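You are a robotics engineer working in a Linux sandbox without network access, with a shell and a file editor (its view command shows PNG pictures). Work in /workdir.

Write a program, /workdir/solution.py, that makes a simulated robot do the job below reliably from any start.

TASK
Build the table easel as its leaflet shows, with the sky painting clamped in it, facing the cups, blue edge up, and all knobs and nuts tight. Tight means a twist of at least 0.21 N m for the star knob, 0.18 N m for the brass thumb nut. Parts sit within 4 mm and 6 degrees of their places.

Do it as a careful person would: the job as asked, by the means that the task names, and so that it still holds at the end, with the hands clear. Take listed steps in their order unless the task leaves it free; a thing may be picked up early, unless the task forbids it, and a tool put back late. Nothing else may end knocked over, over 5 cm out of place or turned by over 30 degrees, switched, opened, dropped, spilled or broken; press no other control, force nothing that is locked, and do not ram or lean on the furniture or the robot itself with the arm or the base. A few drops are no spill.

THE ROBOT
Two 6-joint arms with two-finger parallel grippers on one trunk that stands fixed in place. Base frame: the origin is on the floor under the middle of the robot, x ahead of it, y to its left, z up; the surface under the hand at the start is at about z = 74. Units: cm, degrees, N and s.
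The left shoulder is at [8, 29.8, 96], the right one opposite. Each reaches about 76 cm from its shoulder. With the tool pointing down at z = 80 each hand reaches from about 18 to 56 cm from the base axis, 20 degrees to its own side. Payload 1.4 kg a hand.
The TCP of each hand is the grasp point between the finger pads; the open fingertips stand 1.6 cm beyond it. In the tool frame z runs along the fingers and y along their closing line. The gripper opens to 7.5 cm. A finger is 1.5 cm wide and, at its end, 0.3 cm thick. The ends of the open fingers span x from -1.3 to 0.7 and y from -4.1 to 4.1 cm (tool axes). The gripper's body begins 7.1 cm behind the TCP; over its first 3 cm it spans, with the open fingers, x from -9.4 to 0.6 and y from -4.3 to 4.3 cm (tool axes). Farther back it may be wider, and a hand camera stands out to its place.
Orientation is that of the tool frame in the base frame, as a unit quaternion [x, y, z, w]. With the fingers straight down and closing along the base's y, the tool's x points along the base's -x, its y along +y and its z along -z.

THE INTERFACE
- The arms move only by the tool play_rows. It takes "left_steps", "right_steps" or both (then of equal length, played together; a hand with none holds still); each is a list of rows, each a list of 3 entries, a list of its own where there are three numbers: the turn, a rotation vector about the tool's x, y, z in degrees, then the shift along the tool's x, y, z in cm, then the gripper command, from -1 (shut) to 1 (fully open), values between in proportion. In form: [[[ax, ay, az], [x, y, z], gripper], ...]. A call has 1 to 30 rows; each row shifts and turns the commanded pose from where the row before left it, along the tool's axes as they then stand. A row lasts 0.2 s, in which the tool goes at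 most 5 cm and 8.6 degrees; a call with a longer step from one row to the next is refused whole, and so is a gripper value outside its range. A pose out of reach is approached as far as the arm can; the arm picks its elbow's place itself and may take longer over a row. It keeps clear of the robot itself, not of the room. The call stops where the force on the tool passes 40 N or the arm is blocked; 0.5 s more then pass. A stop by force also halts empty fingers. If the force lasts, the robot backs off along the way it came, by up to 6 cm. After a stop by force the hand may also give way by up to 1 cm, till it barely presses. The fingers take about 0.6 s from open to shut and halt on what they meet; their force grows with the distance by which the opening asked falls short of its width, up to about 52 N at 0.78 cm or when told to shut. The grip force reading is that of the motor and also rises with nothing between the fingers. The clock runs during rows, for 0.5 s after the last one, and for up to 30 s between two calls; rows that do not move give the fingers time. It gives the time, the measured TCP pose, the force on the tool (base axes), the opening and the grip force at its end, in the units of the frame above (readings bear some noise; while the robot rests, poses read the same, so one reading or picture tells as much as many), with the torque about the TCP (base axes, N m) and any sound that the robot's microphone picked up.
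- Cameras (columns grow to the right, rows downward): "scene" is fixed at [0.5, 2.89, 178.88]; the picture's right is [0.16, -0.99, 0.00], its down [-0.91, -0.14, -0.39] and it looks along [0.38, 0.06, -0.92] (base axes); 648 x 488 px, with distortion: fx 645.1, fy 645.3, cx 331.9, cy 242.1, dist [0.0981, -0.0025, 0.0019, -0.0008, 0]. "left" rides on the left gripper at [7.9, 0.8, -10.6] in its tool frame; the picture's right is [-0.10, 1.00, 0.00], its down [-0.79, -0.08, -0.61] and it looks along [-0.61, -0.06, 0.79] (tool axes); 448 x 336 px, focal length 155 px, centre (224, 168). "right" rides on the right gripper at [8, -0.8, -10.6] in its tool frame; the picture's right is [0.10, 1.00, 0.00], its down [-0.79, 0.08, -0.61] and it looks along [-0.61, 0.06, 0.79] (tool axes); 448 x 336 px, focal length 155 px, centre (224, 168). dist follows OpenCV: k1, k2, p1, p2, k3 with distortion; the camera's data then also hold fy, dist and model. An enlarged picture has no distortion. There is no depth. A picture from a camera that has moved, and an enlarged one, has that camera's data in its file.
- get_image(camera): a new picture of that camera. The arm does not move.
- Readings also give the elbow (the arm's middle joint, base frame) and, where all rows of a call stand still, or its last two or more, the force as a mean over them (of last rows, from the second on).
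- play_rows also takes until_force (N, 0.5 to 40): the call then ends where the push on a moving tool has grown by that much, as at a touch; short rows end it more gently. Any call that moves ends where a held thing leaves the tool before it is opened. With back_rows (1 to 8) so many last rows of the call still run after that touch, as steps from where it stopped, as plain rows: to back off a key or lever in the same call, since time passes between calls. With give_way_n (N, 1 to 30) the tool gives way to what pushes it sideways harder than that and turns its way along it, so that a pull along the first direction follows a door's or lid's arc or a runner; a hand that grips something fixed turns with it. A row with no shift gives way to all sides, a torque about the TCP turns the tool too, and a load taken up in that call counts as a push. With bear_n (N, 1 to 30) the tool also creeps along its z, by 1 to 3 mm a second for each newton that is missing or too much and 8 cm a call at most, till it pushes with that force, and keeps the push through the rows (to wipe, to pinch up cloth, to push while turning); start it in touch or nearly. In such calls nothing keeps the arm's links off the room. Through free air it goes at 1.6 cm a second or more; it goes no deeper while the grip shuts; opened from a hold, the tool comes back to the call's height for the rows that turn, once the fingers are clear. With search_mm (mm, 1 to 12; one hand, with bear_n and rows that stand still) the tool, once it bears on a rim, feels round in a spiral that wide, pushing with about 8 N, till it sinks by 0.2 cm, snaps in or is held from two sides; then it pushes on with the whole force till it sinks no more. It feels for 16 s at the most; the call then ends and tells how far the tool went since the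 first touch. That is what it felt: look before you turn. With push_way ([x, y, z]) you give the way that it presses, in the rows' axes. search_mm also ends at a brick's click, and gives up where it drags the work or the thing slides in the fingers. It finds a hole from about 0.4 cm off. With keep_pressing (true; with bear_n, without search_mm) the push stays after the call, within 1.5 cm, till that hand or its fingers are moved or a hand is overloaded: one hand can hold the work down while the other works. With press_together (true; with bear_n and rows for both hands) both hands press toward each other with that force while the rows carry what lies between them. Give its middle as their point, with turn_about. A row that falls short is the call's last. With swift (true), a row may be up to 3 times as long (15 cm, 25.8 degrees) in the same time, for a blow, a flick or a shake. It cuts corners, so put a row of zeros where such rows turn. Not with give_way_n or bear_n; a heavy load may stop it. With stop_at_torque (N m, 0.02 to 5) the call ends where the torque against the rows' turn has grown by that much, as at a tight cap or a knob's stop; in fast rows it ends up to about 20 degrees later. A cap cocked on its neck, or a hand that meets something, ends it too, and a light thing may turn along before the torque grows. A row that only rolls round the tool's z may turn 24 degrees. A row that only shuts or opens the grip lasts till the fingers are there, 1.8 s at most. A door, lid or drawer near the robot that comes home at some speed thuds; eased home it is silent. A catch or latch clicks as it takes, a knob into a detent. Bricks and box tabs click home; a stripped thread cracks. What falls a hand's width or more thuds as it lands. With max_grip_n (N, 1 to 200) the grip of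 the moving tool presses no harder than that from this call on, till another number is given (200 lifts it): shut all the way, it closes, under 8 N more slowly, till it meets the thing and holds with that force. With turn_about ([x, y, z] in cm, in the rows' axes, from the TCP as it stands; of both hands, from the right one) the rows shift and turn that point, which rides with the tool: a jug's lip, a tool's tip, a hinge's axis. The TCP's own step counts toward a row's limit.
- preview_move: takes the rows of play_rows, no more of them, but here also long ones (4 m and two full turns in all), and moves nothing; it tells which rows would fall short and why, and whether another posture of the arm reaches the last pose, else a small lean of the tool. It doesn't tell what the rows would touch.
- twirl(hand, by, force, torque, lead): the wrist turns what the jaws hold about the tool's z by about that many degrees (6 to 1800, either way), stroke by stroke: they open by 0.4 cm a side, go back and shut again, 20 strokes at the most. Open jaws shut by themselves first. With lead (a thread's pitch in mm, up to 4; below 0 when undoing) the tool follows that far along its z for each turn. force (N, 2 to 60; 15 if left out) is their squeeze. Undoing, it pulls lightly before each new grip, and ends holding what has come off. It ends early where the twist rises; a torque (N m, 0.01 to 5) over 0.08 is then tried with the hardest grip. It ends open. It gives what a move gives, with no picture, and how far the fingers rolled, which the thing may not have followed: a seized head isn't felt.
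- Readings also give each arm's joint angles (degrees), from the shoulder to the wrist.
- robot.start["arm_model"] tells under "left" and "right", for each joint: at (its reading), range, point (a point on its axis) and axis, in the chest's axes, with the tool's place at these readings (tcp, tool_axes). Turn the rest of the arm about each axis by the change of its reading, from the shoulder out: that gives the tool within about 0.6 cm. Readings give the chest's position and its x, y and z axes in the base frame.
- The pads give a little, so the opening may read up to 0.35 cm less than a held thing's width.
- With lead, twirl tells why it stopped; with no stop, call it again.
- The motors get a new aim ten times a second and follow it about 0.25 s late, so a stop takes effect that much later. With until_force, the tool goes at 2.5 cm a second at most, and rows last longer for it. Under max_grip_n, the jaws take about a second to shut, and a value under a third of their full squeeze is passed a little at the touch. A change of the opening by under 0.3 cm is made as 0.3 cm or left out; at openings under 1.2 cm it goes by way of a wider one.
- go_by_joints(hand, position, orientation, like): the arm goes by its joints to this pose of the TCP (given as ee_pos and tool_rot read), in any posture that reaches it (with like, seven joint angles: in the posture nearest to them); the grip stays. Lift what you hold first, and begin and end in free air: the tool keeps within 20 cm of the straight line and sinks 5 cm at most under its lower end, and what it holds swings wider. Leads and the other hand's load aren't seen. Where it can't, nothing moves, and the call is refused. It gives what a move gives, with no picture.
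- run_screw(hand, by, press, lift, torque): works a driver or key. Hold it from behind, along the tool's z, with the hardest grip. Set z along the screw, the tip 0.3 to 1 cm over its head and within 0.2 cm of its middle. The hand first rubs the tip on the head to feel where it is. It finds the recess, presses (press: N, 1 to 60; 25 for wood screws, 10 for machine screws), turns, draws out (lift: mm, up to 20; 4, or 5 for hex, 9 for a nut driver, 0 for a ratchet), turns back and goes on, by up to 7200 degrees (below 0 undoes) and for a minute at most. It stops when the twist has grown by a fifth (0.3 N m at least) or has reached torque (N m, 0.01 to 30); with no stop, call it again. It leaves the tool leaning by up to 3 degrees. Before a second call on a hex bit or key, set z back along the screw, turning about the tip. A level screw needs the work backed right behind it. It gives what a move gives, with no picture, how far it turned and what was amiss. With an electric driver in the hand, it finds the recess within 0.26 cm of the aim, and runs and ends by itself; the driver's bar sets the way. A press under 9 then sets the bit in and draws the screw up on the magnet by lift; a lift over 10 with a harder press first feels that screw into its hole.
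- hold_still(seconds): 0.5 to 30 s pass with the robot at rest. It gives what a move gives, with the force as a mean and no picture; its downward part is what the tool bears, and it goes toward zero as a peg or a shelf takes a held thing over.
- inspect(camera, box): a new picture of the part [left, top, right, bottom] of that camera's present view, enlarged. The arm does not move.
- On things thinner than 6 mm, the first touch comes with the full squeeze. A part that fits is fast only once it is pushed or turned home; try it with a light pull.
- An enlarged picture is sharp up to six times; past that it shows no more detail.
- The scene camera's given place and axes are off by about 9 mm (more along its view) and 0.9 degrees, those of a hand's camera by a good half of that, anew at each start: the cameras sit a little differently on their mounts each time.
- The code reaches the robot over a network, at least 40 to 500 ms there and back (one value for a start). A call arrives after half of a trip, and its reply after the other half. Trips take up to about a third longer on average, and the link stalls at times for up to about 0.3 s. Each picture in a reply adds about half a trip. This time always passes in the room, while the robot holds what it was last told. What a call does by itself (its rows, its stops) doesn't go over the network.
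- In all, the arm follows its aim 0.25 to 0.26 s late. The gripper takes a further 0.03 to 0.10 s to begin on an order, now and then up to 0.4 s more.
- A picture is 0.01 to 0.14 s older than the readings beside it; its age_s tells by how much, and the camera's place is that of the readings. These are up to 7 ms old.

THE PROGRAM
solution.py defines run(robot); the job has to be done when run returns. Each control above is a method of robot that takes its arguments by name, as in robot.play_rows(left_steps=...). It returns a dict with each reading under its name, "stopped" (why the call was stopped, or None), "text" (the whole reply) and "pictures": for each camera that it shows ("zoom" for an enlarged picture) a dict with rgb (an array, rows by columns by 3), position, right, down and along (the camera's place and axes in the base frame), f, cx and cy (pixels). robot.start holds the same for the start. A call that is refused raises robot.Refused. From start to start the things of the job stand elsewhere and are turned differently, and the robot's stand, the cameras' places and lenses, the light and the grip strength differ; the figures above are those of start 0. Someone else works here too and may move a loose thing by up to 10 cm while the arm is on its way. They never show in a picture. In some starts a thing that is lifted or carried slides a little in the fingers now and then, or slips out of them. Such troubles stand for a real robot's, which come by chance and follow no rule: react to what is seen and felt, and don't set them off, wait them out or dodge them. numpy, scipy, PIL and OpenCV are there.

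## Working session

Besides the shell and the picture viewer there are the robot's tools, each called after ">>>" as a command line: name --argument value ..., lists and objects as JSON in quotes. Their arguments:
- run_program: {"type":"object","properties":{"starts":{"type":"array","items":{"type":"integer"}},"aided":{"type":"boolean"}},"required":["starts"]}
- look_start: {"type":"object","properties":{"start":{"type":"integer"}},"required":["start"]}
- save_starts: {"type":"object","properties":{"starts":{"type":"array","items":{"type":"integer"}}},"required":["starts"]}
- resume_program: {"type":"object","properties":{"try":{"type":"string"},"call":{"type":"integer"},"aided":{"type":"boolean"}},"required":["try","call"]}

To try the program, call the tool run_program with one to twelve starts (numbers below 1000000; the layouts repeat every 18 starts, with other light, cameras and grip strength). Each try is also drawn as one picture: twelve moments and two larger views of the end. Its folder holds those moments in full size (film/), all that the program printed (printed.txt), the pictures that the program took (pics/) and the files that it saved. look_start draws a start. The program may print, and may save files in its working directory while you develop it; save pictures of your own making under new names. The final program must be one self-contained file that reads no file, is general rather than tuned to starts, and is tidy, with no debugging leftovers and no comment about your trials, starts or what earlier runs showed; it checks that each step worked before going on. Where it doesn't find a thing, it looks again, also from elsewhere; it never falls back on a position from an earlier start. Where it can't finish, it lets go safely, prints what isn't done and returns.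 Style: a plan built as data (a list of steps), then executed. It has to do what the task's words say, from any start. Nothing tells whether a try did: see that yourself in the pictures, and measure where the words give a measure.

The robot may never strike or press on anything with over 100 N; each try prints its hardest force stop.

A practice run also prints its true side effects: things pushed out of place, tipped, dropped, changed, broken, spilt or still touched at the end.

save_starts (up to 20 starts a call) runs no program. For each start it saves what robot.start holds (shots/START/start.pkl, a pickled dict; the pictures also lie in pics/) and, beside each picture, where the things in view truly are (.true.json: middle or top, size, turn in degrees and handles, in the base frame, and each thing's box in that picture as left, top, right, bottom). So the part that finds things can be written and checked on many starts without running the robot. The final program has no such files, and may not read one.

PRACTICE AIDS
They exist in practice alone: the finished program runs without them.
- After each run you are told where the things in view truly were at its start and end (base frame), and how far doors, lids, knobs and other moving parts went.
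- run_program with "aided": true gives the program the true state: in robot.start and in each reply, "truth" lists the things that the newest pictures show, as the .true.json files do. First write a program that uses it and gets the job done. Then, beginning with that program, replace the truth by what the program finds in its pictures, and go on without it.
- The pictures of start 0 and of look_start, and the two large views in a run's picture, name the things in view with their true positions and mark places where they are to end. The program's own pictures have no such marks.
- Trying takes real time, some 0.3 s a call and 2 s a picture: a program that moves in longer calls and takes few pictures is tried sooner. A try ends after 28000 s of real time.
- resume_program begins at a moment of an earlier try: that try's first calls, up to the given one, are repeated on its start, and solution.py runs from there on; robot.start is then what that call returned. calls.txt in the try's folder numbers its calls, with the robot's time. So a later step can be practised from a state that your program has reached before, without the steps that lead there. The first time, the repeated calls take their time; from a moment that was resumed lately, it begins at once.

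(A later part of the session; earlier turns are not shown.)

```bash
cd /workdir; cat src/l_build.py
```

```text
# ---------------------------------------------------------------- putting the easel together

# A seat: the part's pose in the base's axes, the way out, how far out the part first meets its mate, how far it is
# pushed at the first try, how far out it stays till it is screwed down, and the uprights that it hangs on.
Seat = collections.namedtuple("Seat", "kind pose way depth bite rest posts")
FOOT = BOARD + BEAM - SOCKET
PEG_Z = FOOT + CROSS_HOLE
LEDGE_Z = PEG_Z + 0.7
CANVAS_Z = LEDGE_Z + LEDGE
CLAMP_Z = CANVAS_Z + 12.3
RAIL_Z = FOOT + POST_TOP
TIP_Z = FOOT + POST_TIP
SEATS = {"foot beam": Seat("beam", shift(0, STUD_Y, BOARD), Z, STUD_TOP - BOARD, 0.8, 0, ()),
         "ledge": Seat("ledge", shift(0, STUD_Y - LEDGE_Y, LEDGE_Z), Z, TIP_Z - LEDGE_Z, 3.6, 0, (-1, 1)),
         "painting": Seat("painting", shift(0, STUD_Y - 1.85, CANVAS_Z), Z, 1.8, 0.8, 0, (-1, 1)),
         "top clamp": Seat("clamp", shift(0, STUD_Y - CLAMP_Y, CLAMP_Z), Z, TIP_Z - CLAMP_Z, 4.0, 0, (-1, 1)),
         "head rail": Seat("rail", shift(0, STUD_Y, RAIL_Z), Z, TIP_Z - RAIL_Z, 0.8, 0, (-1, 1))}
for hand, sign in (("left", -1), ("right", 1)):
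    SEATS |= {hand + " knob": Seat("knob", shift(sign * STUD_X, STUD_Y, BOARD + BEAM), Z, STUD_TOP - BOARD - BEAM, 0.95, 0.75, ()),
              hand + " upright": Seat("upright", shift(sign * POST_X, STUD_Y, FOOT), Z, SOCKET, 0.8, 0, ()),
              hand + " peg": Seat("peg", shift(sign * POST_X, STUD_Y + PEG_SHANK - 0.9, PEG_Z) @ turn(X, 90), -Y, PEG_SHANK, 0.8, 0, (sign,)),
              hand + " nut": Seat("nut", shift(sign * POST_X, STUD_Y, RAIL_Z + 1.2), Z, TIP_Z - RAIL_Z - 1.08, 0.72, 0.6, (sign,)),
              hand + " cup": Seat("cup", shift(sign * WELL_X, WELL_Y, BOARD - WELL_DEPTH), Z, WELL_DEPTH, 0.8, 0, ())}
POSTS = {-1: "left upright", 1: "right upright"}
# Where to try for the way in, toward the shoulder and sideways.
TRIALS = np.array([(0, 0), (0.1, 0), (0, 0), (0.03, 0.1), (0.03, -0.1), (-0.1, 0), (0.14, 0.1), (0.14, -0.1), (0.2, 0),
                   (-0.08, 0.12), (-0.08, -0.12), (0, 0.2), (0, -0.2), (-0.2, 0)])
MOUTH = {"knob": 3.0, "nut": 2.5, "peg": 2.5, "upright": 3.0, "cup": 3.5}
WIGGLES = {"peg": (0.25, 0.15, 0), "upright": (0.05, 0.05, 1.5)}
SINKS = {"upright": 2.0}
SHORT = {"upright": 0.18, "nut": 0.2}
STANDOFF = collections.defaultdict(lambda: np.zeros(3), painting=-2.5 * Y)
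WATCHED = ("upright", "peg", "cup")
PRESS = {"ledge": [(x, -2.3, 3.97) for x in (0, -3, 3)], "clamp": [(0, CLAMP_Y, 2.3)], "cup": [apply(T, (2.1, 0, 3.4)) for T in ROUND[::2]]}
HOPELESS = 80.0
TWIST = {"knob": 0.27, "nut": 0.25}
SWAYING = ("upright", "peg", "ledge", "painting", "clamp", "rail", "nut")


def along(seat, far):
    """How far a part may be off along its way into the seat."""
    return far * np.r_[0, 0, 0, seat.way][:, None]


def way_in(seat, base):
    """The offsets through which a part comes to its seat."""
    outs = np.outer(np.linspace(seat.depth + 1.2, seat.rest, 3 + int(seat.depth / 5)), seat.way)
    outs[0] += STANDOFF[seat.kind]
    return np.array([shift(*(base[:3, :3] @ out)) for out in outs])


class Builder(Carrier):
    """Sets the parts into their seats."""

    def __init__(self, robot):
        super().__init__(robot)
        self.seated = {}

    def site(self, seat, out=0.0):
        """Where the seat's part belongs when it is this far out of its seat, going by how its bearers truly stand."""
        T = shift(*(seat.way * out)) @ seat.pose
        if seat.kind == "upright":
            return self.base.T @ shift(*(self.seated["foot beam"].local - SEATS["foot beam"].pose)[:2, 3]) @ T
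        height = min(T[2, 3] - FOOT, POST_TIP)
        posts = [(k, self.seated[POSTS[k]]) for k in seat.posts if POSTS[k] in self.seated]
        if posts:
            off = np.array([apply(post.local, (0, 0, height)) - (k * POST_X, STUD_Y, FOOT + height) for k, post in posts])
            yaw = math.degrees((off[1, 1] - off[0, 1]) / (2 * POST_X)) if len(off) == 2 else wrap(heading(posts[0][1].local), 180)
            T = shift(*off.mean(0)) @ turn(Z, yaw, (np.mean(seat.posts) * POST_X, STUD_Y, 0)) @ T
        return self.base.T @ T

    def out_of(self, seat, part):
        return float((inv(self.base.T)[:3, :3] @ (part.T - self.site(seat))[:3, 3]) @ seat.way)

    def puts(self, seat, obstacles):
        return options(self.arms, seat.kind, self.site(seat), way_in(seat, self.base.T), obstacles)

    def fallen(self, part):
        if part not in self.seated.values():
            return super().fallen(part)
        part.attach(self.base)
        raise Trouble("the fingers slid off the %s" % part.kind)

    def look(self, *where, **how):
        views = super().look(*where, **how)
        for name in POSTS.values():
            if name in self.seated:
                self.seek(views, self.seated[name], play((1.5, 1.5, 0)), least=0.65)
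        return views

    def jolt(self, size=1.0):
        """The easel may have slid, and its uprights swayed with all that they bear, under a touch."""
        self.doubt.widen(self.base, size * LYING * (1.5, 0.4, 0.4))
        sway, size = {}, min(size, 1)
        for thing in self.seated.values():
            if thing.kind in SWAYING:
                height, post = thing.local[2, 3] - FOOT, thing.kind == "upright"
                sway[thing] = size * math.radians(0.7) * np.array([(1, 0), (0, post), (0, 0), (0, height), (-height, 0), (0, 0)])
                own = play((0.5, 0.5, 0.3)) * (0.3 if "top clamp" in self.seated else 1) if post else play((0.6, 0.3, 0.2), 0.03)
                self.doubt.widen(thing, size * own)
        self.doubt.widen_together(sway)

    # -- making room

    def easel_at(self, T):
        """What is built so far, with its base at T."""
        return [ghost(thing.kind, T @ inv(self.base.T) @ thing.T) for thing in self.things if self.base in thing.chain()]

    def fitting(self, seats):
        """For each seat, the tool poses of each grasp (in the base's axes) with which the hand has room on the easel."""
        ghosts, fits = self.easel_at(np.eye(4)), []
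        for seat in seats:
            handling, fit = HANDLING[seat.kind], {}
            for held in handling.grasps:
                points, pad = self.arms[0].outline(held.opening)
                runs = way_in(seat, np.eye(4)) @ seat.pose @ handling.turns[:, None] @ held.pose
                fit[held] = runs[[clearance(np.vstack([apply(T, points) for T in run]), ghosts, np.tile(pad, len(run)), -0.6) > 0
                                  for run in runs]][:, [0, -1]]
            fits.append({held: runs for held, runs in fit.items() if len(runs)})
            ghosts.append(ghost(seat.kind, seat.pose))
        return fits

    def plan_place(self, seats):
        """The pick and put that stand the easel best for the work that is left, and the puts of the loose parts in the way there."""
        parts = {kind: iter(self.loose(kind)) for kind in HANDLING}
        parts = [next(parts[seat.kind]) for seat in seats]
        picks = [self.picks(part, parts + self.fixtures) for part in parts]
        here, holds = self.base.T, self.picks(self.base, self.fixed_things())
        spots = np.array([on_table(x, y, yaw) for x in range(32, 45, 2) for y in range(-8, 27, 2) for yaw in range(-130, -49, 10)])
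        spots = np.r_[[here], spots[self.free_spots(self.base, spots, self.fixtures, 1.5)]]
        crowd = np.array([~self.free_spots(self.base, spots, [part], 1.5) for part in parts]).T & (np.arange(len(spots)) > 0)[:, None]
        moves = 5 + crowd @ [RELAY[part.kind] + 30 * (not found) for part, found in zip(parts, picks)]
        totals = moves + 2 * np.min([np.full(len(spots), np.inf)] + [ease(*key, "base", spots, LIFT)[:, 0] for key in holds], 0)
        totals[0] = moves[0] = 0
        awkward = 1.5 * np.maximum(0, spots[:, 0, 3] - 41) + 10 * np.maximum(0, -spots[:, 0, 0] - 0.2)
        totals, moves = totals + awkward, moves + awkward

        def fetching(seat, key, found, ghosts=()):
            free = key in found and (not ghosts or found[key].room(ghosts) > 0.5)
            handed_over = seat.kind in ("ledge", "upright") and not any(arm is key[0] for arm, _ in found)
            return key[1].cost + min(found[key].cost if free else math.inf, RELAY[seat.kind] + 20 * handed_over)

        for seat, found, fit in zip(seats, picks, self.fitting(seats)):
            totals += np.min([np.full(len(spots), HOPELESS)] + [fetching(seat, (arm, held), found) + strain(arm, spots[:, None, None] @ runs).min(1)
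                                                                for arm in self.arms for held, runs in fit.items()], 0)
        best = (math.inf, (None, None), {})
        for _ in range(25):
            k = totals.argmin()
            if totals[k] > best[0] - 3:
                break
            ghosts, wishes = self.easel_at(spots[k]), {}
            cut_off = [bool(k and found) and all(option.room(ghosts) < 0.5 for option in found.values()) for found in picks]
            blockers = list(itertools.compress(parts, crowd[k] | cut_off))
            others = [part for part in parts if part not in blockers]
            cost, *move = best_pair(holds, options(self.arms, "base", spots[k], LIFT, others + self.fixtures)) if k else (0, None, None)
            cost += moves[k]
            for seat, part, found in zip(seats, parts, picks):
                if cost < best[0]:
                    others = [other for other in others if other is not part]
                    puts = options(self.arms, seat.kind, spots[k] @ seat.pose, way_in(seat, spots[k]), others + ghosts + self.fixtures)
                    cost += min([HOPELESS] + [put.cost + fetching(seat, key, found, ghosts) for key, put in puts.items()])
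                    ghosts.append(ghost(seat.kind, spots[k] @ seat.pose))
                    wishes[part] = puts
            note("place", fmt(spots[k]), round(totals[k], 1), round(cost, 1), [part.kind for part in blockers])
            if cost < best[0] and all(self.plan_stow(part, move, spots[k], ghosts=self.easel_at(spots[k]))[0] for part in blockers):
                best = (cost, move, {part: wishes[part] for part in blockers})
            totals[np.r_[k == 0, np.abs(spots[1:] - spots[k])[:, :2].max(1) @ (10, 0, 0, 1) < 3]] = np.inf
        return best[1:]

    def gather(self):
        """Bring the parts that lie under the stand or too far off to where a hand can take them."""
        for part in self.parts:
            for _ in range(8):
                farther = Body(part.kind, part.shape, shift(0.7 * (part.T[0, 3] > MIDWAY and not is_small(part))) @ part.T)
                if part.parent or self.picks(farther, self.fixtures) or not self.free_up(part):
                    break

    def face_easel(self, names):
        """Stand the easel where the hands can get at these seats."""
        move, blockers = self.plan_place([SEATS[name] for name in names])
        for part, puts in blockers.items():
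            pick, put = self.plan_stow(part, move, move[1].pose, puts, self.easel_at(move[1].pose))
            if pick is None:
                raise Trouble("the %s can't be moved out of the easel's way" % part.kind)
            self.shift_part(part, pick, put)
        if move[0]:
            self.shift_part(self.base, *move)

    def lay_ready(self, names):
        """Lay out afresh those parts that could not go straight from where they lie into these seats."""
        parts, ghosts, used, spared = {kind: iter(self.loose(kind)) for kind in HANDLING}, [], [], []
        for seat in (SEATS[name] for name in names):
            part = next(parts[seat.kind])
            for _ in range(3):
                now, then = self.fixed_things(), self.fixed_things(used + [part]) + ghosts
                puts, later = self.puts(seat, then), self.picks(part, then)
                direct = best_pair(later, puts)[0]
                if direct < RELAY[seat.kind]:
                    break
                cost, pick, put = self.plan_relay(part, puts, now, then, spared)
                if not (pick or later):
                    cost, pick, put = self.plan_relay(part, any_hold(self.arms, seat.kind), now, then, spared, margin=MARGINS[1])
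                note("relay", seat.kind, round(direct, 1), round(cost, 1))
                if cost + RELAY[seat.kind] - 2 < direct:
                    self.shift_part(part, pick, put)
                if pick or later or not self.free_up(part):
                    break
            spared += [option for option in best_pair(self.picks(part, then), puts)[1:] if option]
            ghosts.append(ghost(seat.kind, self.site(seat)))
            used.append(part)

    def fetch(self, seat):
        """Take hold of a part in a way that will serve at the seat; returns the hold that it is to have there."""
        for _ in range(8):
            parts = [arm.load for arm in self.arms if arm.load] or self.loose(seat.kind)
            now, puts = self.fixed_things(), {part: self.puts(seat, self.fixed_things([part])) for part in parts}
            cost, pick, put, part = min((best_pair(self.picks(part, now), puts[part]) + (part,) for part in parts), key=lambda item: item[0])
            if pick:
                note("choose", seat.kind, round(cost, 1), pick.arm.side, which(pick.grasp))
                self.pick(part, pick)
                return put
            if not any(self.bring_on(part, seat, puts[part]) for part in sorted(parts, key=lambda part: not self.picks(part, now))):
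                break
        raise Trouble("no hand can bring the %s to its seat" % seat.kind)

    def bring_on(self, part, seat, puts):
        """Do something for a part that can't go straight from where it is to the seat; tells whether it did."""
        now = self.fixed_things()
        picks = self.picks(part, now)
        idle = {arm for arm, _ in puts} - {arm for arm, _ in picks}
        for wish, margin in itertools.product((puts, any_hold(idle, part.kind)), MARGINS):
            _, pick, put = self.plan_relay(part, wish, now, now, margin=margin)
            if pick:
                self.shift_part(part, pick, put)
                return True
        return (puts and not picks and self.free_up(part)
                or self.make_way(part, lambda others: best_pair(self.picks(part, others), self.puts(seat, others))[1:], None))

    # -- fitting

    def insert(self, arm, seat, spin):
        """Bring the held part to its seat, find the way in and push it on till it may be let go."""
        part, wiggle = arm.load, WIGGLES.get(seat.kind)

        def goal(out):
            return self.site(seat, out) @ shift(*trial) @ spin

        def look(jolt=0.0):
            self.jolt(jolt)
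            self.doubt.widen(part, jolt * play((0, 6 if seat.kind == "cup" else 1, 0), 0.02))
            mouth = box_corners(*both(MOUTH.get(seat.kind, 4.0), self.site(seat, seat.depth)[:3, 3]))
            near = seat.kind in MOUTH and self.other(arm).watching
            self.look(arm, mouth if seat.kind in MOUTH else None, self.base, afar=mouth if near else np.r_[mouth, reach_of(part, 1.5)])
            note("seen", round(self.out_of(seat, part), 2), fmt(inv(goal(0)) @ part.T), fmt(self.base.T))
            return self.out_of(seat, part)

        def enter():
            self.close_in(arm, lambda: goal(seat.depth + 0.35) @ inv(part.local), look, 0.1)
            self.feed(arm, goal, seat.depth + 0.35, inside, *((26, wiggle) if wiggle else (10 + int(3 * seat.bite),)))
            note("entry", trial, inside, self.out_of(seat, part), fmt(inv(goal(0)) @ part.T))
            deep = look(1.0) < max(inside, seat.rest) + (0.45 if wiggle else 0.3)
            return deep and np.linalg.norm((inv(self.site(seat)) @ part.T)[:2, 3]) < (0.55 if is_small(part) else 0.8)

        def back_out(far):
            far = max(0, seat.depth + far - self.out_of(seat, part))
            self.glide(arm, shift(*(self.base.T[:3, :3] @ seat.way * far)) @ arm.tool.T, 0.6)

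        trial, inside = TRIALS[0], seat.depth - seat.bite
        # The wrist is soft: what it sets on a rim slides away from the shoulder, so some parts are aimed a little short.
        x, y = unit(apply(inv(self.site(seat)), shoulder(arm.side))[:2])
        trials = (TRIALS + (SHORT.get(seat.kind, 0), 0)) @ [(x, y), (-y, x)]
        self.park(self.other(arm))
        self.travel(arm, shift(*(self.base.T[:3, :3] @ STANDOFF[seat.kind])) @ goal(seat.depth + 1.2) @ inv(part.local))
        if seat.kind in WATCHED:
            self.watch(arm, self.site(seat, seat.depth)[:3, 3])
        look(0.3)
        try:
            if gap_between(part.T, goal(seat.depth + 1.2))[0] > 0.6:
                self.close_in(arm, lambda: goal(seat.depth + 1.2) @ inv(part.local), look, 0.3, 1)
            for trial in trials:
                if enter():
                    break
                back_out(0.6)
                if not self.other(arm).watching:
                    self.watch(arm, self.site(seat, seat.depth)[:3, 3])
            else:
                raise Trouble("the %s does not go in" % part.kind)
        except Trouble:
            if arm.load:
                back_out(1.5)
            raise
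        trial, out, stalls = TRIALS[0], self.out_of(seat, part), 0
        seen, last = out, SINKS.get(seat.kind, seat.rest)
        while out > last + 0.2 and stalls < (8 if seat.kind == "peg" else 3):
            stop = out - 1.3 if out > last + 1.6 else last - 0.2
            self.feed(arm, goal, out, stop, *((24, np.multiply(0.7, wiggle)) if wiggle else (8,)))
            note("down", round(stop, 2), fmt(inv(goal(0)) @ part.T))
            stalled = self.out_of(seat, part) > max(stop, last) + 0.45
            out, stalls = stop, stalls + (stalled or stop < last)
            if stalled or stop < last or stop < seen - 5 or seat.kind == "peg":
                out = seen = look(0.5)
                if stop < last and out < last + {"peg": 0.2, "clamp": 0.95, "upright": 0.5}.get(seat.kind, 0.35):
                    break

    def mount(self, name):
        """Fetch a part and leave it in the named seat."""
        seat = SEATS[name]
        if name not in self.seated:
            put = self.fetch(seat)
            arm, part = put.arm, put.arm.load
            spin = min(HANDLING[seat.kind].turns, key=lambda T: gap_between(self.site(seat) @ T, put.pose)[1])
            try:
                self.insert(arm, seat, spin)
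            except Lost as lost:
                if lost.body is not part or np.linalg.norm((part.T - self.site(seat))[:2, 3]) > 1:
                    raise
                # It has slipped right over its seat, so it may have dropped home.
                arm.load = part
                part.place(self.site(seat, seat.rest))
            if seat.kind == "upright":
                self.release(arm, self.base, self.site(seat) @ spin, play(1, 0.03))
            else:
                tilts = (4, 4, 0) if seat.kind == "cup" else (1.2, 0.5, 0.5)
                self.release(arm, self.base, self.site(seat, self.out_of(seat, part)) @ spin, play(tilts, (0.08, 0.08, 0.2)))
            self.jolt(0.5)
            self.seated[name] = part
            self.withdraw(arm)
            self.verify(arm, name)
            if seat.kind == "upright" and not self.bottomed(arm, part):
                self.poke(part, [(0, 0, POST_TIP)], Z, 0.15)
        self.snug(seat, self.seated[name])

    def verify(self, arm, name):
        """See that a part is in its seat, at need from a second side too; if it is not, it counts as loose again."""
        part = self.seated[name]
        for again in (False, True):
            if again:
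                self.doubt.widen(part, play(2, 0.2))
                self.watch(arm, part.T[:3, 3])
            views = self.look(arm, close_up(part), self.base, afar=reach_of(part, 3))
            self.seek(views, part, along(SEATS[name], 0.5), True)
            note("seated", name, fmt(inv(self.site(SEATS[name])) @ part.T), self.confirmed(views, part), self.confirmed(views, part, True), truths(self, part.kind))
            if self.confirmed(views, part, not is_small(part)) > 0.45 - 0.07 * again:
                return
        del self.seated[name]
        raise Lost(self.fallen(part))

    def bottomed(self, arm, post):
        """Whether an upright's cross hole shows where it is when the foot stands on the socket's bottom."""
        hole = Body("hole", CROSS_RINGS, np.eye(4), post)
        share = self.supports([self.shoot(arm, reach_of(hole, 2))], [hole])[hole]
        note("hole", share)
        return share[0] > 0.35

    def poke(self, part, points, side, far):
        """Push a part on the easel at one of these points from the given side of the base; returns the arm that did it."""
        normal = self.base.T[:3, :3] @ side
        touch = best_touch(self.arms, apply(part.T, points), normal, [-far * normal], self.fixed_things([part]), part)
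        if touch is None:
            raise Trouble("no finger can get at the %s" % part.kind)
        self.touch(part, touch, normal, [-far * normal])
        return touch.arm

    def snug(self, seat, part):
        """See that a part which has been let go sits at the bottom of its seat, and coax it there if it doesn't."""
        points = np.array(PRESS.get(seat.kind, [(0, 0, part.shape.corners[:, 2].max())]))
        for trial in range(6):
            proud = (apply(inv(self.site(seat, seat.rest)) @ part.T, points) - points)[:, 2]
            if proud.max() < 0.27:
                return
            if seat.kind == "clamp" and trial % 3 != 2:
                arm = self.poke(self.seated["painting"], [(x, -0.9, z) for z in (9.5, 8) for x in (0, -4, 4)], -Y, 0.9 + 0.15 * trial)
            else:
                arm = self.poke(part, points[proud > 0.8 * proud.max()], seat.way, proud.max() + 0.15)
            self.doubt.widen(part, np.c_[along(seat, 0.3), play((4, 4, 0)) * (seat.kind == "cup")])
            self.jolt()
            self.seek(self.look(arm, close_up(part), self.base), part, along(seat, 0.5), True)
            note("snug", round(self.out_of(seat, part), 2), truths(self, seat.kind))
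        raise Trouble("the %s does not sit in its place" % part.kind)

    # -- screwing down

    def best_stroke(self, seat, part):
        """The arm, grasp and range of turn that serve best for turning a knob or nut on its stud."""
        best, obstacles, angles = (0, None), self.fixed_things([part]), np.arange(0, 360, 10)
        for arm, held in itertools.product(self.arms, HANDLING[part.kind].grasps):
            tools = np.array([[self.site(seat, out) @ turn(Z, angle) @ held.pose for out in (seat.rest + 2.2, 0.1)] for angle in angles])
            free = np.isfinite(strain(arm, tools))
            for k in np.flatnonzero(free):
                qs = np.array([arm.joints_for(T, 1) for T in tools[k]])
                free[k] = np.all(slack(qs) > (2, 7)) and arm.room(qs, held.opening, obstacles) > 0.1
            for first in range(len(angles)):
                n = len(list(itertools.takewhile(bool, np.roll(free, -first))))
                span = min(10 * (n - 1), 170)
                worth = span / (1 + 0.15 * held.cost) + n / 10
                if span >= 30 and worth > best[0]:
                    middle = angles[first] + 5 * (n - 1)
                    best = (worth, (arm, held, middle + span / 2, middle - span / 2))
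        if best[1] is None:
            raise Trouble("no hand can turn the %s" % part.kind)
        return best[1]

    def swing(self, arm, seat, G, outs, angles, degrees, **options):
        """Swing the tool, which is at G in a part's axes, about the seat's stud; tells whether it was stopped."""
        steps = np.linspace(0, 1, 2 + int(abs(angles[1] - angles[0]) / 10))
        aims = [self.reading_for(arm, self.site(seat, np.interp(s, (0, 0.15, 1), outs)) @ turn(Z, np.interp(s, (0, 1), angles)) @ G)
                for s in steps]
        return self.play(arm, paced([arm.aim] + aims, 3.0, degrees), swift=degrees > 8, **options)

    def tighten(self, name):
        """Screw a knob or nut down, stroke by stroke, till the twist has stopped the hand twice running."""
        seat, part = SEATS[name], self.seated[name]
        arm, held, start, end = self.best_stroke(seat, part)
        note("stroke", arm.side, fmt(held.pose), start, end)

        def ready(up=0.0):
            return self.site(seat, self.out_of(seat, part) + up) @ turn(Z, start) @ held.pose

        self.spread(arm, held.opening)
        self.travel(arm, ready(2.0))
        self.look(arm, reach_of(part, 2), self.base)
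        self.close_in(arm, ready, lambda: self.look(arm, reach_of(part, 3), self.base, False), 0.15, 1)
        stops, turned = 0, 0.0
        for _ in range(int(3600 / (start - end)) + 6):
            out, before = self.out_of(seat, part), heading(self.base.T)
            near = out < 0.2 or turned > 1650
            self.clasp(arm, part, held)
            press, drop = (0.3 if near else 0.0), (start - end) / 3200
            stopped = self.swing(arm, seat, held.pose, (out, out - press, out - press - drop), (start, end),
                                 3.0 if stops else 5.0 if near else 13.0, stop_at_torque=TWIST[seat.kind] + 0.1 * (not near))
            reached = end + wrap(heading(inv(self.site(seat)) @ part.T) - end - 120) + 120
            turned += start - reached
            out = max(0.0, out - (start - reached) / 3200)
            self.release(arm, self.base, self.site(seat, out), play(0, (0.02, 0.02, 0.06)))
            self.jolt(0.4)
            self.swing(arm, seat, held.pose, (out, out, out), (reached, start), 18.0)
            self.look(arm, reach_of(part, 3), self.base, False)
            dragged = wrap(before - heading(self.base.T))
            note("turned", round(turned), round(start - reached), "out %.2f" % self.out_of(seat, part), "dragged %.1f" % dragged,
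                 stopped and stopped[:70], fmt(inv(ready()) @ arm.tool.T), fmt(self.base.T))
            low = self.out_of(seat, part) < 0.25
            if low and (dragged > 5 or stopped and stops and start - reached < 35):
                note("tight", name, truths(self, seat.kind))
                return self.withdraw(arm)
            stops = stops + 1 if stopped and low else 0
            if gap_between(arm.tool.T, ready())[0] > 0.15:
                self.settle(arm, ready(), close=0.15)
        self.withdraw(arm)
        raise Trouble("the %s does not get tight" % name)

    # -- ending

    def stand_clear(self):
        """Put down whatever is still held, and take the hands away."""
        for arm in self.arms:
            if arm.load:
                pick, put = self.plan_stow(arm.load, [])
                if pick is None:
                    raise Trouble("there is no place to put the %s down" % arm.load.kind)
                self.put_down(arm, put.pose)
        for arm in self.arms:
            self.draw_off(arm, arm.gap)
            self.park(arm)
```

```bash
cd /workdir; cat src/h_shop.py; awk '$2>="#570" && $2<="#626"' runs/043_start175/log.txt | cut -c1-200 | head -90
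```

```text
# ---------------------------------------------------------------- the robot and what it knows

class Trouble(Exception):
    """A step did not go as it should."""


class Lost(Trouble):
    """A thing is not where it should be."""

    def __init__(self, body):
        super().__init__("the %s is not where it was" % body.kind)
        self.body = body


TREMOR = np.array([0.45, 0.45, 0.55, 0.7, 0.7, 0.7])
LYING = play((0, 0, 1), (1, 1, 0))
IN_HAND = play((0.6, 1.5, 0.6), (0.15, 0.06, 0.15))


def read_pose(reply, side):
    return pose(Rotation.from_quat(reply[side + "_tool_rot"]).as_matrix(), reply[side + "_ee_pos"])


def row(A, B, grip):
    step = untwist(inv(A) @ B)
    return [np.degrees(step[:3]).round(4).tolist(), step[3:].round(4).tolist(), grip]


def pooled(shares):
    """The support of some bodies taken together; where they are out of sight, nothing speaks against them."""
    each = np.array(list(shares.values()))
    return (each[:, 0] @ each[:, 1] + 4) / (each[:, 1].sum() + 4)


def is_small(part):
    return np.ptp(part.shape.corners, axis=0).max() < 6


def reach_of(body, margin=0.6):
    """The corners of a box round the body."""
    lo, hi = body.bounds()
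    return box_corners(lo - margin, hi + margin)


def paced(poses, cm, degrees):
    """Rows' poses along a finely given way, with a gentle start and end."""
    lengths = np.cumsum([0] + [max(far / cm, angle / degrees, 1e-6) for far, angle in map(gap_between, poses, poses[1:])])
    n = math.ceil(lengths[-1] + 2) if lengths[-1] > 1 else 1
    speeds = np.minimum(np.minimum(np.arange(n) + 1, n - np.arange(n)) / 3, 1)
    marks = np.interp(np.cumsum(speeds) / speeds.sum() * lengths[-1], lengths, np.arange(len(poses)))
    return [blend(poses[k], poses[k + 1], m - k) for m in marks for k in [min(int(m), len(poses) - 2)]]


class Shop:
    """Moves the arms, takes pictures and keeps the model of the table in step with them."""

    def __init__(self, robot):
        start = robot.start
        self.robot, self.rng, self.doubt = robot, np.random.default_rng(0), Doubt()
        self.things, self.fixtures, self.taken_from = [], [Body("robot", STAND, np.eye(4))], {}
        self.lenses, self.scene = start["pictures"], Body("camera", None, np.eye(4))
        self.arms = [Arm(side, inv(read_pose(start, side)) @ picture_pose(self.lenses[side])) for side in SIDE]
        self.distrust()
        self.read(start)
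        for arm in self.arms:
            arm.aim = arm.reading

    def distrust(self):
        """Forget what has been learnt about the errors of the arms and cameras."""
        self.scene.local, self.fixtures[0].local = picture_pose(self.lenses["scene"]), np.eye(4)
        self.doubt.reset(self.scene, play(0.7, 0.8))
        self.doubt.reset(self.fixtures[0], play((0, 0, 0.3), (0.4, 0.2, 0.1)))
        for arm in self.arms:
            arm.camera.local, arm.errors[:] = arm.mount, 0
            self.doubt.reset(arm, np.eye(ERRORS))
            self.doubt.reset(arm.camera, play(0.35, 0.4))

    def read(self, reply):
        for arm in self.arms:
            far, angle = gap_between(arm.reading, read_pose(reply, arm.side))
            arm.reading, arm.gap = read_pose(reply, arm.side), reply[arm.side + "_finger_gap"]
            self.doubt.fade(arm, math.exp(-far / 25 - angle / 50 - (0.06 if far > 0.03 else 0)))
            arm.update()
        self.reply = reply
        return reply

    def other(self, arm):
        return self.arms[1 - self.arms.index(arm)]

    def obstacles(self, arm, but=()):
        things = [thing for thing in self.things if arm.load not in thing.chain() and thing not in but]
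        return things + self.fixtures + self.other(arm).bodies()

    # -- moving

    def play(self, arm, aims, **options):
        """Play rows through these commanded poses; tells why they stopped, if they did."""
        longest = np.array([4.9, 8.4]) * (3 if options.get("swift") else 1)
        aims = [blend(A, B, (k + 1) / n) for A, B in zip([arm.aim] + aims, aims)
                for n in [1 + int(max(gap_between(A, B) / longest))] for k in range(n)]
        for k in range(0, len(aims), 30):
            some = aims[k:k + 30]
            rows = [row(A, B, arm.grip) for A, B in zip([arm.aim] + some, some)]
            reply = self.read(self.robot.play_rows(**{arm.side + "_steps": rows}, **options))
            arm.aim = arm.reading if reply["stopped"] else some[-1]
            note("play", arm.side, len(rows), options, reply)
            if arm.load and arm.grip == -1 and arm.gap < arm.grasp.width - 0.8:
                part, arm.load = arm.load, None
                raise Lost(self.fallen(part))
            if reply["stopped"]:
                return reply["stopped"]
        return None

    def fallen(self, part):
        """A part has left the fingers or its seat: till it is found, it is taken to be back in its place or on the table below."""
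        part.attach(None)
        back = np.linalg.norm((part.local - self.taken_from[part])[:2, 3]) < 2.5
        part.local = self.taken_from[part] if back else shift(z=TABLE - part.bounds()[0][2]) @ part.local
        self.doubt.reset(part, LYING)
        return part

    def reading_for(self, arm, T):
        q = arm.joints_for(T)
        if slack(q) < -0.5:
            raise Trouble("a pose is out of the %s arm's reach" % arm.side)
        return forward(arm.side, q)

    def glide(self, arm, T, cm=1.0, degrees=4.0, **options):
        """Move the tool straight to T."""
        way = [arm.aim] + line_of(arm.aim, self.reading_for(arm, T), 50, 50)
        return self.play(arm, paced(way, cm, degrees), **options)

    def shaken(self, arm, aims, sizes):
        """The aims with a tremor of the joints laid over them, which undoes their friction."""
        return [forward(arm.side, inverse(arm.side, aim) + (-1) ** k * size * TREMOR) for k, (aim, size) in enumerate(zip(aims, sizes))]

    def settle(self, arm, T, cm=1.0, close=0.07, lag=2.0):
        """Move the tool straight to T through free air, and make up for what it falls short, unless that is over the lag."""
        start = arm.aim
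        for trust in (1.0, 0.7, 0.6):
            goal = self.reading_for(arm, T)
            aims = paced([arm.aim, goal], cm, 4.0) + self.shaken(arm, [goal] * 9, np.linspace(1, 0, 9))
            if self.play(arm, aims) or gap_between(arm.aim, arm.reading)[0] > lag:
                self.play(arm, paced([arm.aim, start], cm, 4.0))
                raise Trouble("the %s hand was stopped" % arm.side)
            arm.aim = blend(arm.aim, arm.reading, trust)
            far, angle = gap_between(arm.tool.T, T)
            if far < close and angle < 6 * close:
                return
        if far > 0.5:
            raise Trouble("the %s hand falls short" % arm.side)

    def way_to(self, arm, T):
        goal = inverse(arm.side, self.reading_for(arm, T))
        return next(filter(None, (find_way(arm, goal, self.obstacles(arm), self.rng, margin) for margin in (1.8, 1.1))), None)

    def travel(self, arm, T, way=None):
        """Bring the tool to T round all that is in the way."""
        way = way or self.way_to(arm, T)
        if way is None:
            raise Trouble("there is no free way for the %s arm" % arm.side)
        arm.aim, arm.watching, arm.travelled, aims = arm.reading, False, True, []
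        for a, b in zip(way, way[1:]):
            poses = [forward(arm.side, q) for q in [a] + between(a, b, 1.5)]
            aims += paced(poses, *((3.5, 7.5) if arm.load is None else (2.5, 6.0)))
        if self.play(arm, aims) or gap_between(arm.reading, arm.aim)[0] > 3:
            raise Trouble("the %s arm was held up on its way" % arm.side)

    def open(self, arm, gap):
        arm.grip = float(np.clip(gap / 3.75 - 1, -1, 1))
        self.play(arm, [arm.aim])

    def shut(self, arm, force):
        arm.grip = -1.0
        self.play(arm, [arm.aim], max_grip_n=force)

    # -- looking

    def shoot(self, arm=None, around=None):
        """A picture of an arm's camera or of the scene camera; an enlarged one of the points around, if given."""
        name, camera = (arm.side, arm.camera) if arm else ("scene", self.scene)
        if around is None:
            return View(self.robot.get_image(camera=name)["pictures"][name], camera)
        lens = self.lenses[name]
        size = np.array(lens["rgb"].shape[1::-1])
        Q = apply(inv(camera.T), around)
        U = np.clip(Q[:, :2] / np.maximum(Q[:, 2:], 1) * lens["f"] + (lens["cx"], lens["cy"]), 0, size)
        half = size / 2 * np.clip(((np.ptp(U, axis=0) + 16) / size).max(), 0.22, 1)
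        middle = np.clip((U.min(0) + U.max(0)) / 2, half, size - half)
        box = np.r_[middle - half, middle + half].round().astype(int).tolist()
        return View(self.robot.inspect(camera=name, box=box)["pictures"]["zoom"], camera)

    def screens(self):
        return self.things + self.fixtures[:1] + [body for arm in self.arms for body in arm.bodies()]

    def supports(self, views, bodies, across=False):
        """For each body, the share of its visible edge that the views confirm, and how many points that is."""
        screens, shares = self.screens(), {}
        for body in bodies:
            each = np.array([view.support(body, screens, across) for view in views])
            shares[body] = (each[:, 0] @ each[:, 1] / max(1, each[:, 1].sum()), int(each[:, 1].sum()))
        return shares

    def study(self, views, marks):
        """Bring the model into line with what these pictures show of the marks. Returns the supports of those in view."""
        arms = [arm for arm in self.arms if any(view.camera is arm.camera for view in views)]
        screens = self.screens()
        targets = [mark for mark in marks if any(len(view.visible(mark, screens)[0]) >= 8 for view in views)]
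        for attempt in range(2):
            nodes = {node for body in targets + [view.camera for view in views] for node in body.chain()}
            bodies = [key for key in self.doubt.spans if key in nodes]
            free, gain = self.doubt.freedom(bodies, [arm for arm in self.arms if arm in arms or arm.tool in nodes])
            before = {body: body.local for body in free}
            a, spread = fit(views, targets, free, screens, rng=self.rng)
            if attempt == 0:
                shares = self.supports(views, targets)
            for body, local in before.items():
                body.local = local
            good = [body for body in targets if shares[body][0] > 0.4]
            if len(good) == len(targets) or attempt == 1:
                self.doubt.accept(gain, a, spread)
            if len(good) in (0, len(targets)):
                break
            targets = good
        for view in views:
            view.charts = {}
        note("study", views, shares, self)
        return shares

    def confirmed(self, views, body, across=False):
        """The support of a body with all that it bears; across: that of the edges across it where this is less, as when it has slid."""
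        family = [thing for thing in self.things if body in thing.chain()]
        return min(pooled(self.supports(views, family, way)) for way in {False, across})

    def seek(self, views, body, doubt, across=False, marks=None, least=0.55):
        """Search more widely for a body that the views don't confirm, and keep what is found if they confirm that better."""
        before, mark = self.confirmed(views, body, across), self.doubt.mark()
        if before < least:
            self.doubt.widen(body, doubt)
            self.study(views, marks or [body])
            if self.confirmed(views, body, across) < before + (0.03 if marks else 0.15):
                self.doubt.rewind(mark)
            note("seek", body.kind, before, self.confirmed(views, body, across))

    def look(self, arm, around=None, needed=None, whole=True, afar=None):
        """Study the hand's view, and the parts of it and of a second camera's that show the points around and afar.

        The needed thing and the load are sought more widely where they don't show. Returns the pictures."""
        for thing in self.things:
            if thing.parent is None:
                self.doubt.widen(thing, LYING * (0.1, 0.03, 0.03))
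        self.doubt.widen(self.scene, play(0.02, 0.03))
        carried, arm.travelled = arm.load is not None and arm.travelled, False
        if carried:
            self.doubt.widen(arm.load, IN_HAND)
        views = [self.shoot(arm)] if whole else []
        second = self.other(arm) if self.other(arm).watching else None
        views += [self.shoot(camera, P) for camera, P in ((arm, around), (second, afar)) if P is not None]
        marks = self.things + arm.fingers * (arm.load is None)
        shares = self.study(views, marks)
        if needed and afar is None and not any(needed in body.chain() for body in shares):
            views.append(self.shoot(None, reach_of(needed, 6)))
            self.study(views, marks)
        if needed:
            self.seek(views, needed, LYING * (5, 1.2, 1.2), marks=marks)
        if arm.load:
            self.seek(views, arm.load, 4 * IN_HAND, carried)
            arm.grasp = arm.grasp.but_at(inv(arm.load.local))
        if needed and self.confirmed(views, needed) < 0.45:
            raise Lost(needed)
        return views
 157 #58   play l 8  [44.13  2.51 79.45] F [-4.7, 2.7, -0.8] M [-0.04, -0.03, -0.03] gap 3.96 
 157 #58 down 0.4 [0.02 0.01 0.41] [0.1 0.  0.1]
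 159 #59   play l 8  [44.24  2.52 79.06] F [-4.5, 2.9, -0.5] M [0.04, -0.03, 0.03] gap 3.96 
 159 #59 down -0.2 [-0.    0.12  0.02] [0.3 0.1 0.2]
 159 #61   study 68 base 0.98/616 beam 0.99/304 clamp 0.90/30 rail 0.86/35 painting 1.00/26 knob 0.91/44 nut 0.80/45 nut 0.69/36 peg 0.83/60
 159 #61 seen -0.0 [-0.03  0.1  -0.  ] [0.4 0.4 0.1] [40.53  3.32 74.  ] [ -0.   -0.  -96.3]
 161 #62   play l 1  [44.26  2.55 79.07] F [-0.1, -0.2, -0.5] M [-0.01, -0.02, 0.02] gap 4.97 
1160 #570   study 171 base 0.84/140 beam 0.97/606 ledge 0.88/135 clamp 0.83/83 upright 1.00/403 upright 0.99/184 rail 0.99/70 painting 0.95/38 cup 1.00/10 cup 0.96/25 knob 0.83/228 knob 0.69/45 nut 0.
1160 #570 seated left peg [0.03 0.   0.05] [ -0.1  -0.2 -90. ] 0.7739130434782608 0.7739130434782608 [([36.1, 1.7, 77.5], -60.0, 0), ([36.2, 7.6, 81.2], -60.0, 91), ([41.2, -1.0, 81.2], -59.0, 91)]
1160 #570 STEP 14 mount ledge cpu 201 real 1388
1160 #570 choose ledge 1.7 left 2
1167 #571   play r 24  [  6.42 -60.61 107.87] F [-1.0, -1.2, 1.8] M [0.0, -0.02, -0.06] gap 4.39 
1169 #572   play l 1  [33.03  5.68 85.59] F [0.6, -0.9, -0.6] M [0.0, 0.01, 0.01] gap 6.77 
1176 #573   play l 30  [ 46.03  -8.08 132.64] F [1.1, -0.8, -0.2] M [0.04, 0.01, 0.01] gap 6.77 
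1182 #574   play l 26  [38.7  41.91 80.29] F [1.9, 1.2, -1.6] M [0.0, 0.02, 0.02] gap 6.77 
1182 #575   study 172 ledge 0.90/156 nut 0.44/27 nut 0.85/20 robot 1.00/51 robot 1.00/53
1186 #576   play l 13  [38.93 42.02 78.77] F [0.3, 0.0, -0.4] M [-0.02, 0.01, 0.02] gap 6.77 
1186 #577   study 173 ledge 0.87/137 nut 0.59/27 nut 0.74/19 robot 0.98/51 robot 1.00/53
1186 #577 align [-0.01  0.03 -0.17] [-0.  -0.  -0.1]
1190 #578   play l 17  [39.1  42.01 75.67] F [-1.3, -0.6, -0.5] M [0.01, 0.0, -0.02] gap 6.77 
1191 #579   play l 1 {'max_grip_n': 200} [39.06 41.99 75.65] F [-0.2, 1.2, 0.5] M [-0.03, 0.12, 0.01] gap 5.57 
1193 #580   play l 7  [38.52 41.75 79.61] F [0.8, -0.3, -4.3] M [0.03, 0.16, -0.03] gap 5.57 
1193 #581   study 174 ledge 0.96/103 nut 0.81/26 nut 0.80/20
1193 #581 lifted [ 0.02 -0.06 -0.31] [-0.5  1.7 -0.3]
1200 #582   play l 30  [ 32.65  11.19 119.97] F [1.1, 0.0, 0.8] M [0.16, 0.13, -0.05] gap 5.57 
1202 #583   play l 8  [ 32.91  11.52 104.71] F [2.8, -2.0, -0.8] M [0.2, 0.17, 0.05] gap 5.57 
1202 #585   study 175 base 0.85/292 beam 0.95/292 ledge 0.94/505 clamp 0.89/271 upright 0.68/173 upright 0.83/125 rail 0.97/132 painting 0.78/264 cup 0.81/27 cup 0.87/77 knob 0.73/52 knob 0.58/91 nut 
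1202 #585 seen 20.52 [-0.8  -0.42 20.52] [0.6 1.7 0.6] [36.02  1.82 74.  ] [  0.    0.  -59.9]
1206 #586   play l 10  [ 33.04  11.66 104.75] F [0.7, -1.0, -1.4] M [0.14, 0.1, 0.03] gap 5.57 
1209 #587   play l 13  [ 33.63  11.11 105.42] F [3.2, -0.4, -0.3] M [0.21, 0.13, 0.04] gap 5.57 
1209 #589   study 176 base 0.91/303 beam 0.95/274 ledge 0.92/531 clamp 0.91/276 upright 0.86/191 upright 0.82/151 rail 0.99/94 painting 0.82/290 cup 0.79/29 cup 0.80/81 knob 0.54/24 knob 0.51/89 nut 0
1209 #589 seen 21.54 [-0.08 -0.04 21.54] [-0.1  0.1  0.4] [36.03  1.81 74.  ] [  0.    0.  -59.9]
1209 #589 align [-0.01 -0.1  -0.08] [-0.2  0.1 -0.2]
1213 #590   play l 10  [ 33.75  10.99 104.68] F [1.7, -0.3, 0.1] M [0.13, 0.11, 0.0] gap 5.57 
1215 #591   play l 10  [ 33.8   11.09 104.59] F [-0.4, -0.1, -2.4] M [0.16, 0.06, 0.01] gap 5.57 
1215 #593   study 177 base 0.88/307 beam 0.93/272 ledge 0.91/532 clamp 0.89/275 upright 0.83/190 upright 0.69/96 rail 0.99/99 painting 0.84/288 cup 0.86/29 cup 0.80/75 knob 0.58/24 knob 0.58/89 nut 0.
1215 #593 seen 20.76 [-0.01  0.1  20.76] [ 0.1 -0.1  0.4] [36.04  1.81 74.  ] [  0.   0. -60.]
1215 #593 align [-0.07  0.05 -0.05] [-0.3 -0.1 -0.1]
1221 #594   play l 20  [ 33.87  11.12 100.44] F [-1.5, 0.5, -2.1] M [0.15, 0.1, 0.0] gap 5.57 
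1221 #594 entry [0. 0.] 16.7 16.55007270761881 [ 0.01  0.14 16.55] [-0.1  0.1  0.2]
1221 #596   study 178 base 0.86/307 beam 0.96/268 ledge 0.90/526 clamp 0.88/263 upright 0.75/186 upright 0.75/65 rail 0.98/130 painting 0.82/265 cup 0.82/28 cup 0.73/63 knob 0.64/47 knob 0.59/82 nut 0
1221 #596 seen 16.54 [ 0.02  0.02 16.54] [0.  0.2 0.2] [36.06  1.82 74.  ] [  0.   0. -60.]
1224 #597   play l 8  [34.   11.18 98.99] F [-1.3, -0.8, -4.2] M [0.17, 0.02, 0.03] gap 5.57 
1224 #597 down 15.24 [ 0.04  0.12 15.07] [-0.2  0.3 -0. ]
1226 #598   play l 8  [34.   11.13 97.72] F [-2.0, -0.1, -3.1] M [0.14, 0.09, 0.02] gap 5.57 
1226 #598 down 13.94 [ 0.08  0.11 13.78] [-0.2  0.4  0. ]
1228 #599   play l 8  [33.99 11.14 96.34] F [-2.1, 1.3, -3.3] M [0.21, 0.05, -0.01] gap 5.57 
1228 #599 down 12.64 [ 0.08  0.11 12.43] [-0.2  0.3  0. ]
1231 #600   play l 8  [33.95 11.02 95.02] F [-1.6, 0.8, -3.8] M [0.15, 0.07, -0.02] gap 5.57 
1231 #600 down 11.34 [ 0.16  0.   11.11] [-0.1  0.2 -0.1]
1231 #602   study 179 base 0.88/397 beam 0.98/309 ledge 0.94/438 clamp 0.90/254 upright 0.88/279 upright 0.84/137 rail 0.97/227 painting 0.74/165 cup 0.85/27 cup 0.84/49 knob 0.36/11 knob 0.56/48 nut 
1231 #602 seen 11.13 [ 0.12  0.13 11.13] [-0.1  0.2  0.2] [36.05  1.81 74.  ] [  0.   0. -60.]
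1234 #603   play l 8  [34.13 10.72 94.23] F [-6.7, 7.7, 9.3] M [-0.06, -0.16, 0.14] gap 5.57 
1234 #603 down 9.83 [ 0.51  0.02 10.53] [-0.4 -1.  -0.4]
1234 #605   study 180 base 0.85/391 beam 0.95/306 ledge 0.94/444 clamp 0.90/252 upright 0.90/286 upright 0.90/135 rail 0.98/222 painting 0.75/167 cup 0.89/27 cup 0.82/49 knob 0.18/11 knob 0.51/41 nut 
1234 #605 seen 10.61 [ 0.36  0.13 10.61] [-0.3 -1.  -0.1] [36.06  1.8  74.  ] [  0.   0. -60.]
1238 #606   play l 8  [34.36 10.62 93.75] F [-11.6, 12.8, 12.8] M [-0.12, -0.25, 0.04] gap 5.57 
1238 #606 down 9.31 [ 0.58  0.23 10.17] [ 0.1 -1.2 -0.4]
1238 #608   study 181 base 0.89/398 beam 0.96/296 ledge 0.93/442 clamp 0.88/250 upright 0.92/295 upright 0.90/136 rail 0.98/222 painting 0.76/168 cup 0.86/28 cup 0.82/50 knob 0.00/13 knob 0.57/44 nut 
1238 #608 seen 10.37 [ 0.44  0.16 10.37] [ 0.3 -1.2  0.3] [36.23  1.8  74.  ] [  0.    0.  -60.8]
1242 #609   play l 8  [34.85 10.36 93.53] F [-10.0, 12.7, 13.8] M [0.01, -0.14, -0.04] gap 5.57 
1242 #609 down 9.07 [ 0.93  0.29 10.23] [ 0.7 -1.8 -0.7]
1242 #611   study 182 base 0.91/392 beam 0.95/297 ledge 0.93/446 clamp 0.90/251 upright 0.96/297 upright 0.89/142 rail 0.97/184 painting 0.78/188 cup 0.86/28 cup 0.78/55 knob 0.08/13 knob 0.63/46 nut 
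1242 #611 seen 10.23 [ 0.41  0.17 10.23] [ 0.8 -1.3  0.3] [36.58  1.52 74.  ] [  0.    0.  -61.8]
1245 #612   play l 1  [34.83 10.56 93.79] F [0.1, 0.3, -0.1] M [-0.01, 0.02, 0.01] gap 6.77 
1247 #613   play l 6  [33.79 13.49 94.31] F [1.7, -2.0, 0.7] M [0.02, -0.03, 0.05] gap 6.77 
1247 #615   study 183 base 0.82/443 beam 0.51/295 ledge 0.14/460 clamp 0.82/265 upright 0.55/240 upright 0.41/124 rail 0.97/244 painting 0.79/236 cup 0.96/26 cup 0.84/93 knob 0.50/54 knob 0.26/31 nut 
1247 #615   study 184 base 0.82/439 beam 0.52/288 ledge 0.16/460 clamp 0.82/266 upright 0.81/236 upright 0.43/128 rail 0.97/244 painting 0.79/229 cup 0.96/26 cup 0.85/93 knob 0.56/54 knob 0.23/31 nut 
1247 #615 seek base 0.4880546075085324 0.4880546075085324
1247 #615   study 185 upright 0.88/119
1247 #615 seek upright 0.45454545454545453 0.8861788617886179
1247 #615   study 186 ledge 0.15/454
1247 #615 seek ledge 0.1222707423580786 0.1222707423580786
1247 #615 seated ledge [ 0.27  0.14 10.22] [ 0.   0.  -0.1] 0.1222707423580786 0.1222707423580786 [([36.6, 1.4, 77.5], -62.0, 0), ([38.9, 2.7, 83.9], -62.0, 1)]
1247 #617   study 187 base 0.83/439 beam 0.53/288 ledge 0.17/458 clamp 0.82/266 upright 0.80/236 upright 0.88/120 rail 0.97/244 painting 0.78/230 cup 0.92/26 cup 0.88/93 knob 0.54/54 knob 0.16/31 nut 
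1247 #617   study 188 base 0.83/439 beam 0.53/286 ledge 0.17/455 clamp 0.82/266 upright 0.82/234 upright 0.88/121 rail 0.97/244 painting 0.79/230 cup 0.92/26 cup 0.87/93 knob 0.54/54 knob 0.16/31 nut 
1247 #617 seek base 0.5365994236311239 0.5365994236311239
1247 #617   study 189 ledge 0.24/475
1247 #617 seek ledge 0.13392857142857142 0.13392857142857142
1247 #617 seated ledge [ 0.27  0.15 10.22] [ 0.   0.  -0.1] 0.1400437636761488 0.13392857142857142 [([36.6, 1.4, 77.5], -62.0, 0), ([38.9, 2.7, 83.9], -62.0, 1)]
1247 #617 TROUBLE mount the ledge is not where it was
1247 #619   study 190 base 0.82/115 beam 0.29/68 ledge 0.35/88 clamp 0.33/49 upright 0.79/131 rail 0.92/59 painting 0.68/50 cup 0.96/26 cup 0.96/24 knob 0.48/54 nut 0.90/20 nut 0.62/13 peg 0.21/28 peg
1260 #620   play l 23  [  5.93  61.32 107.7 ] F [-0.6, -2.7, -3.7] M [0.06, -0.04, -0.07] gap 6.77 
1260 #626   study 191 base 0.75/1024 beam 0.45/576 ledge 0.75/381 clamp 0.95/734 upright 0.85/344 upright 0.86/473 rail 0.98/415 painting 0.78/522 cup 0.76/88 cup 0.86/216 knob 0.39/130 knob 0.22/276 
1260 #626 again ledge 0.16 [54.96 12.17 74.  ] [ -0.  -0. -90.] [39.16  2.7  74.  ] [  0.    0.  -61.8]
```

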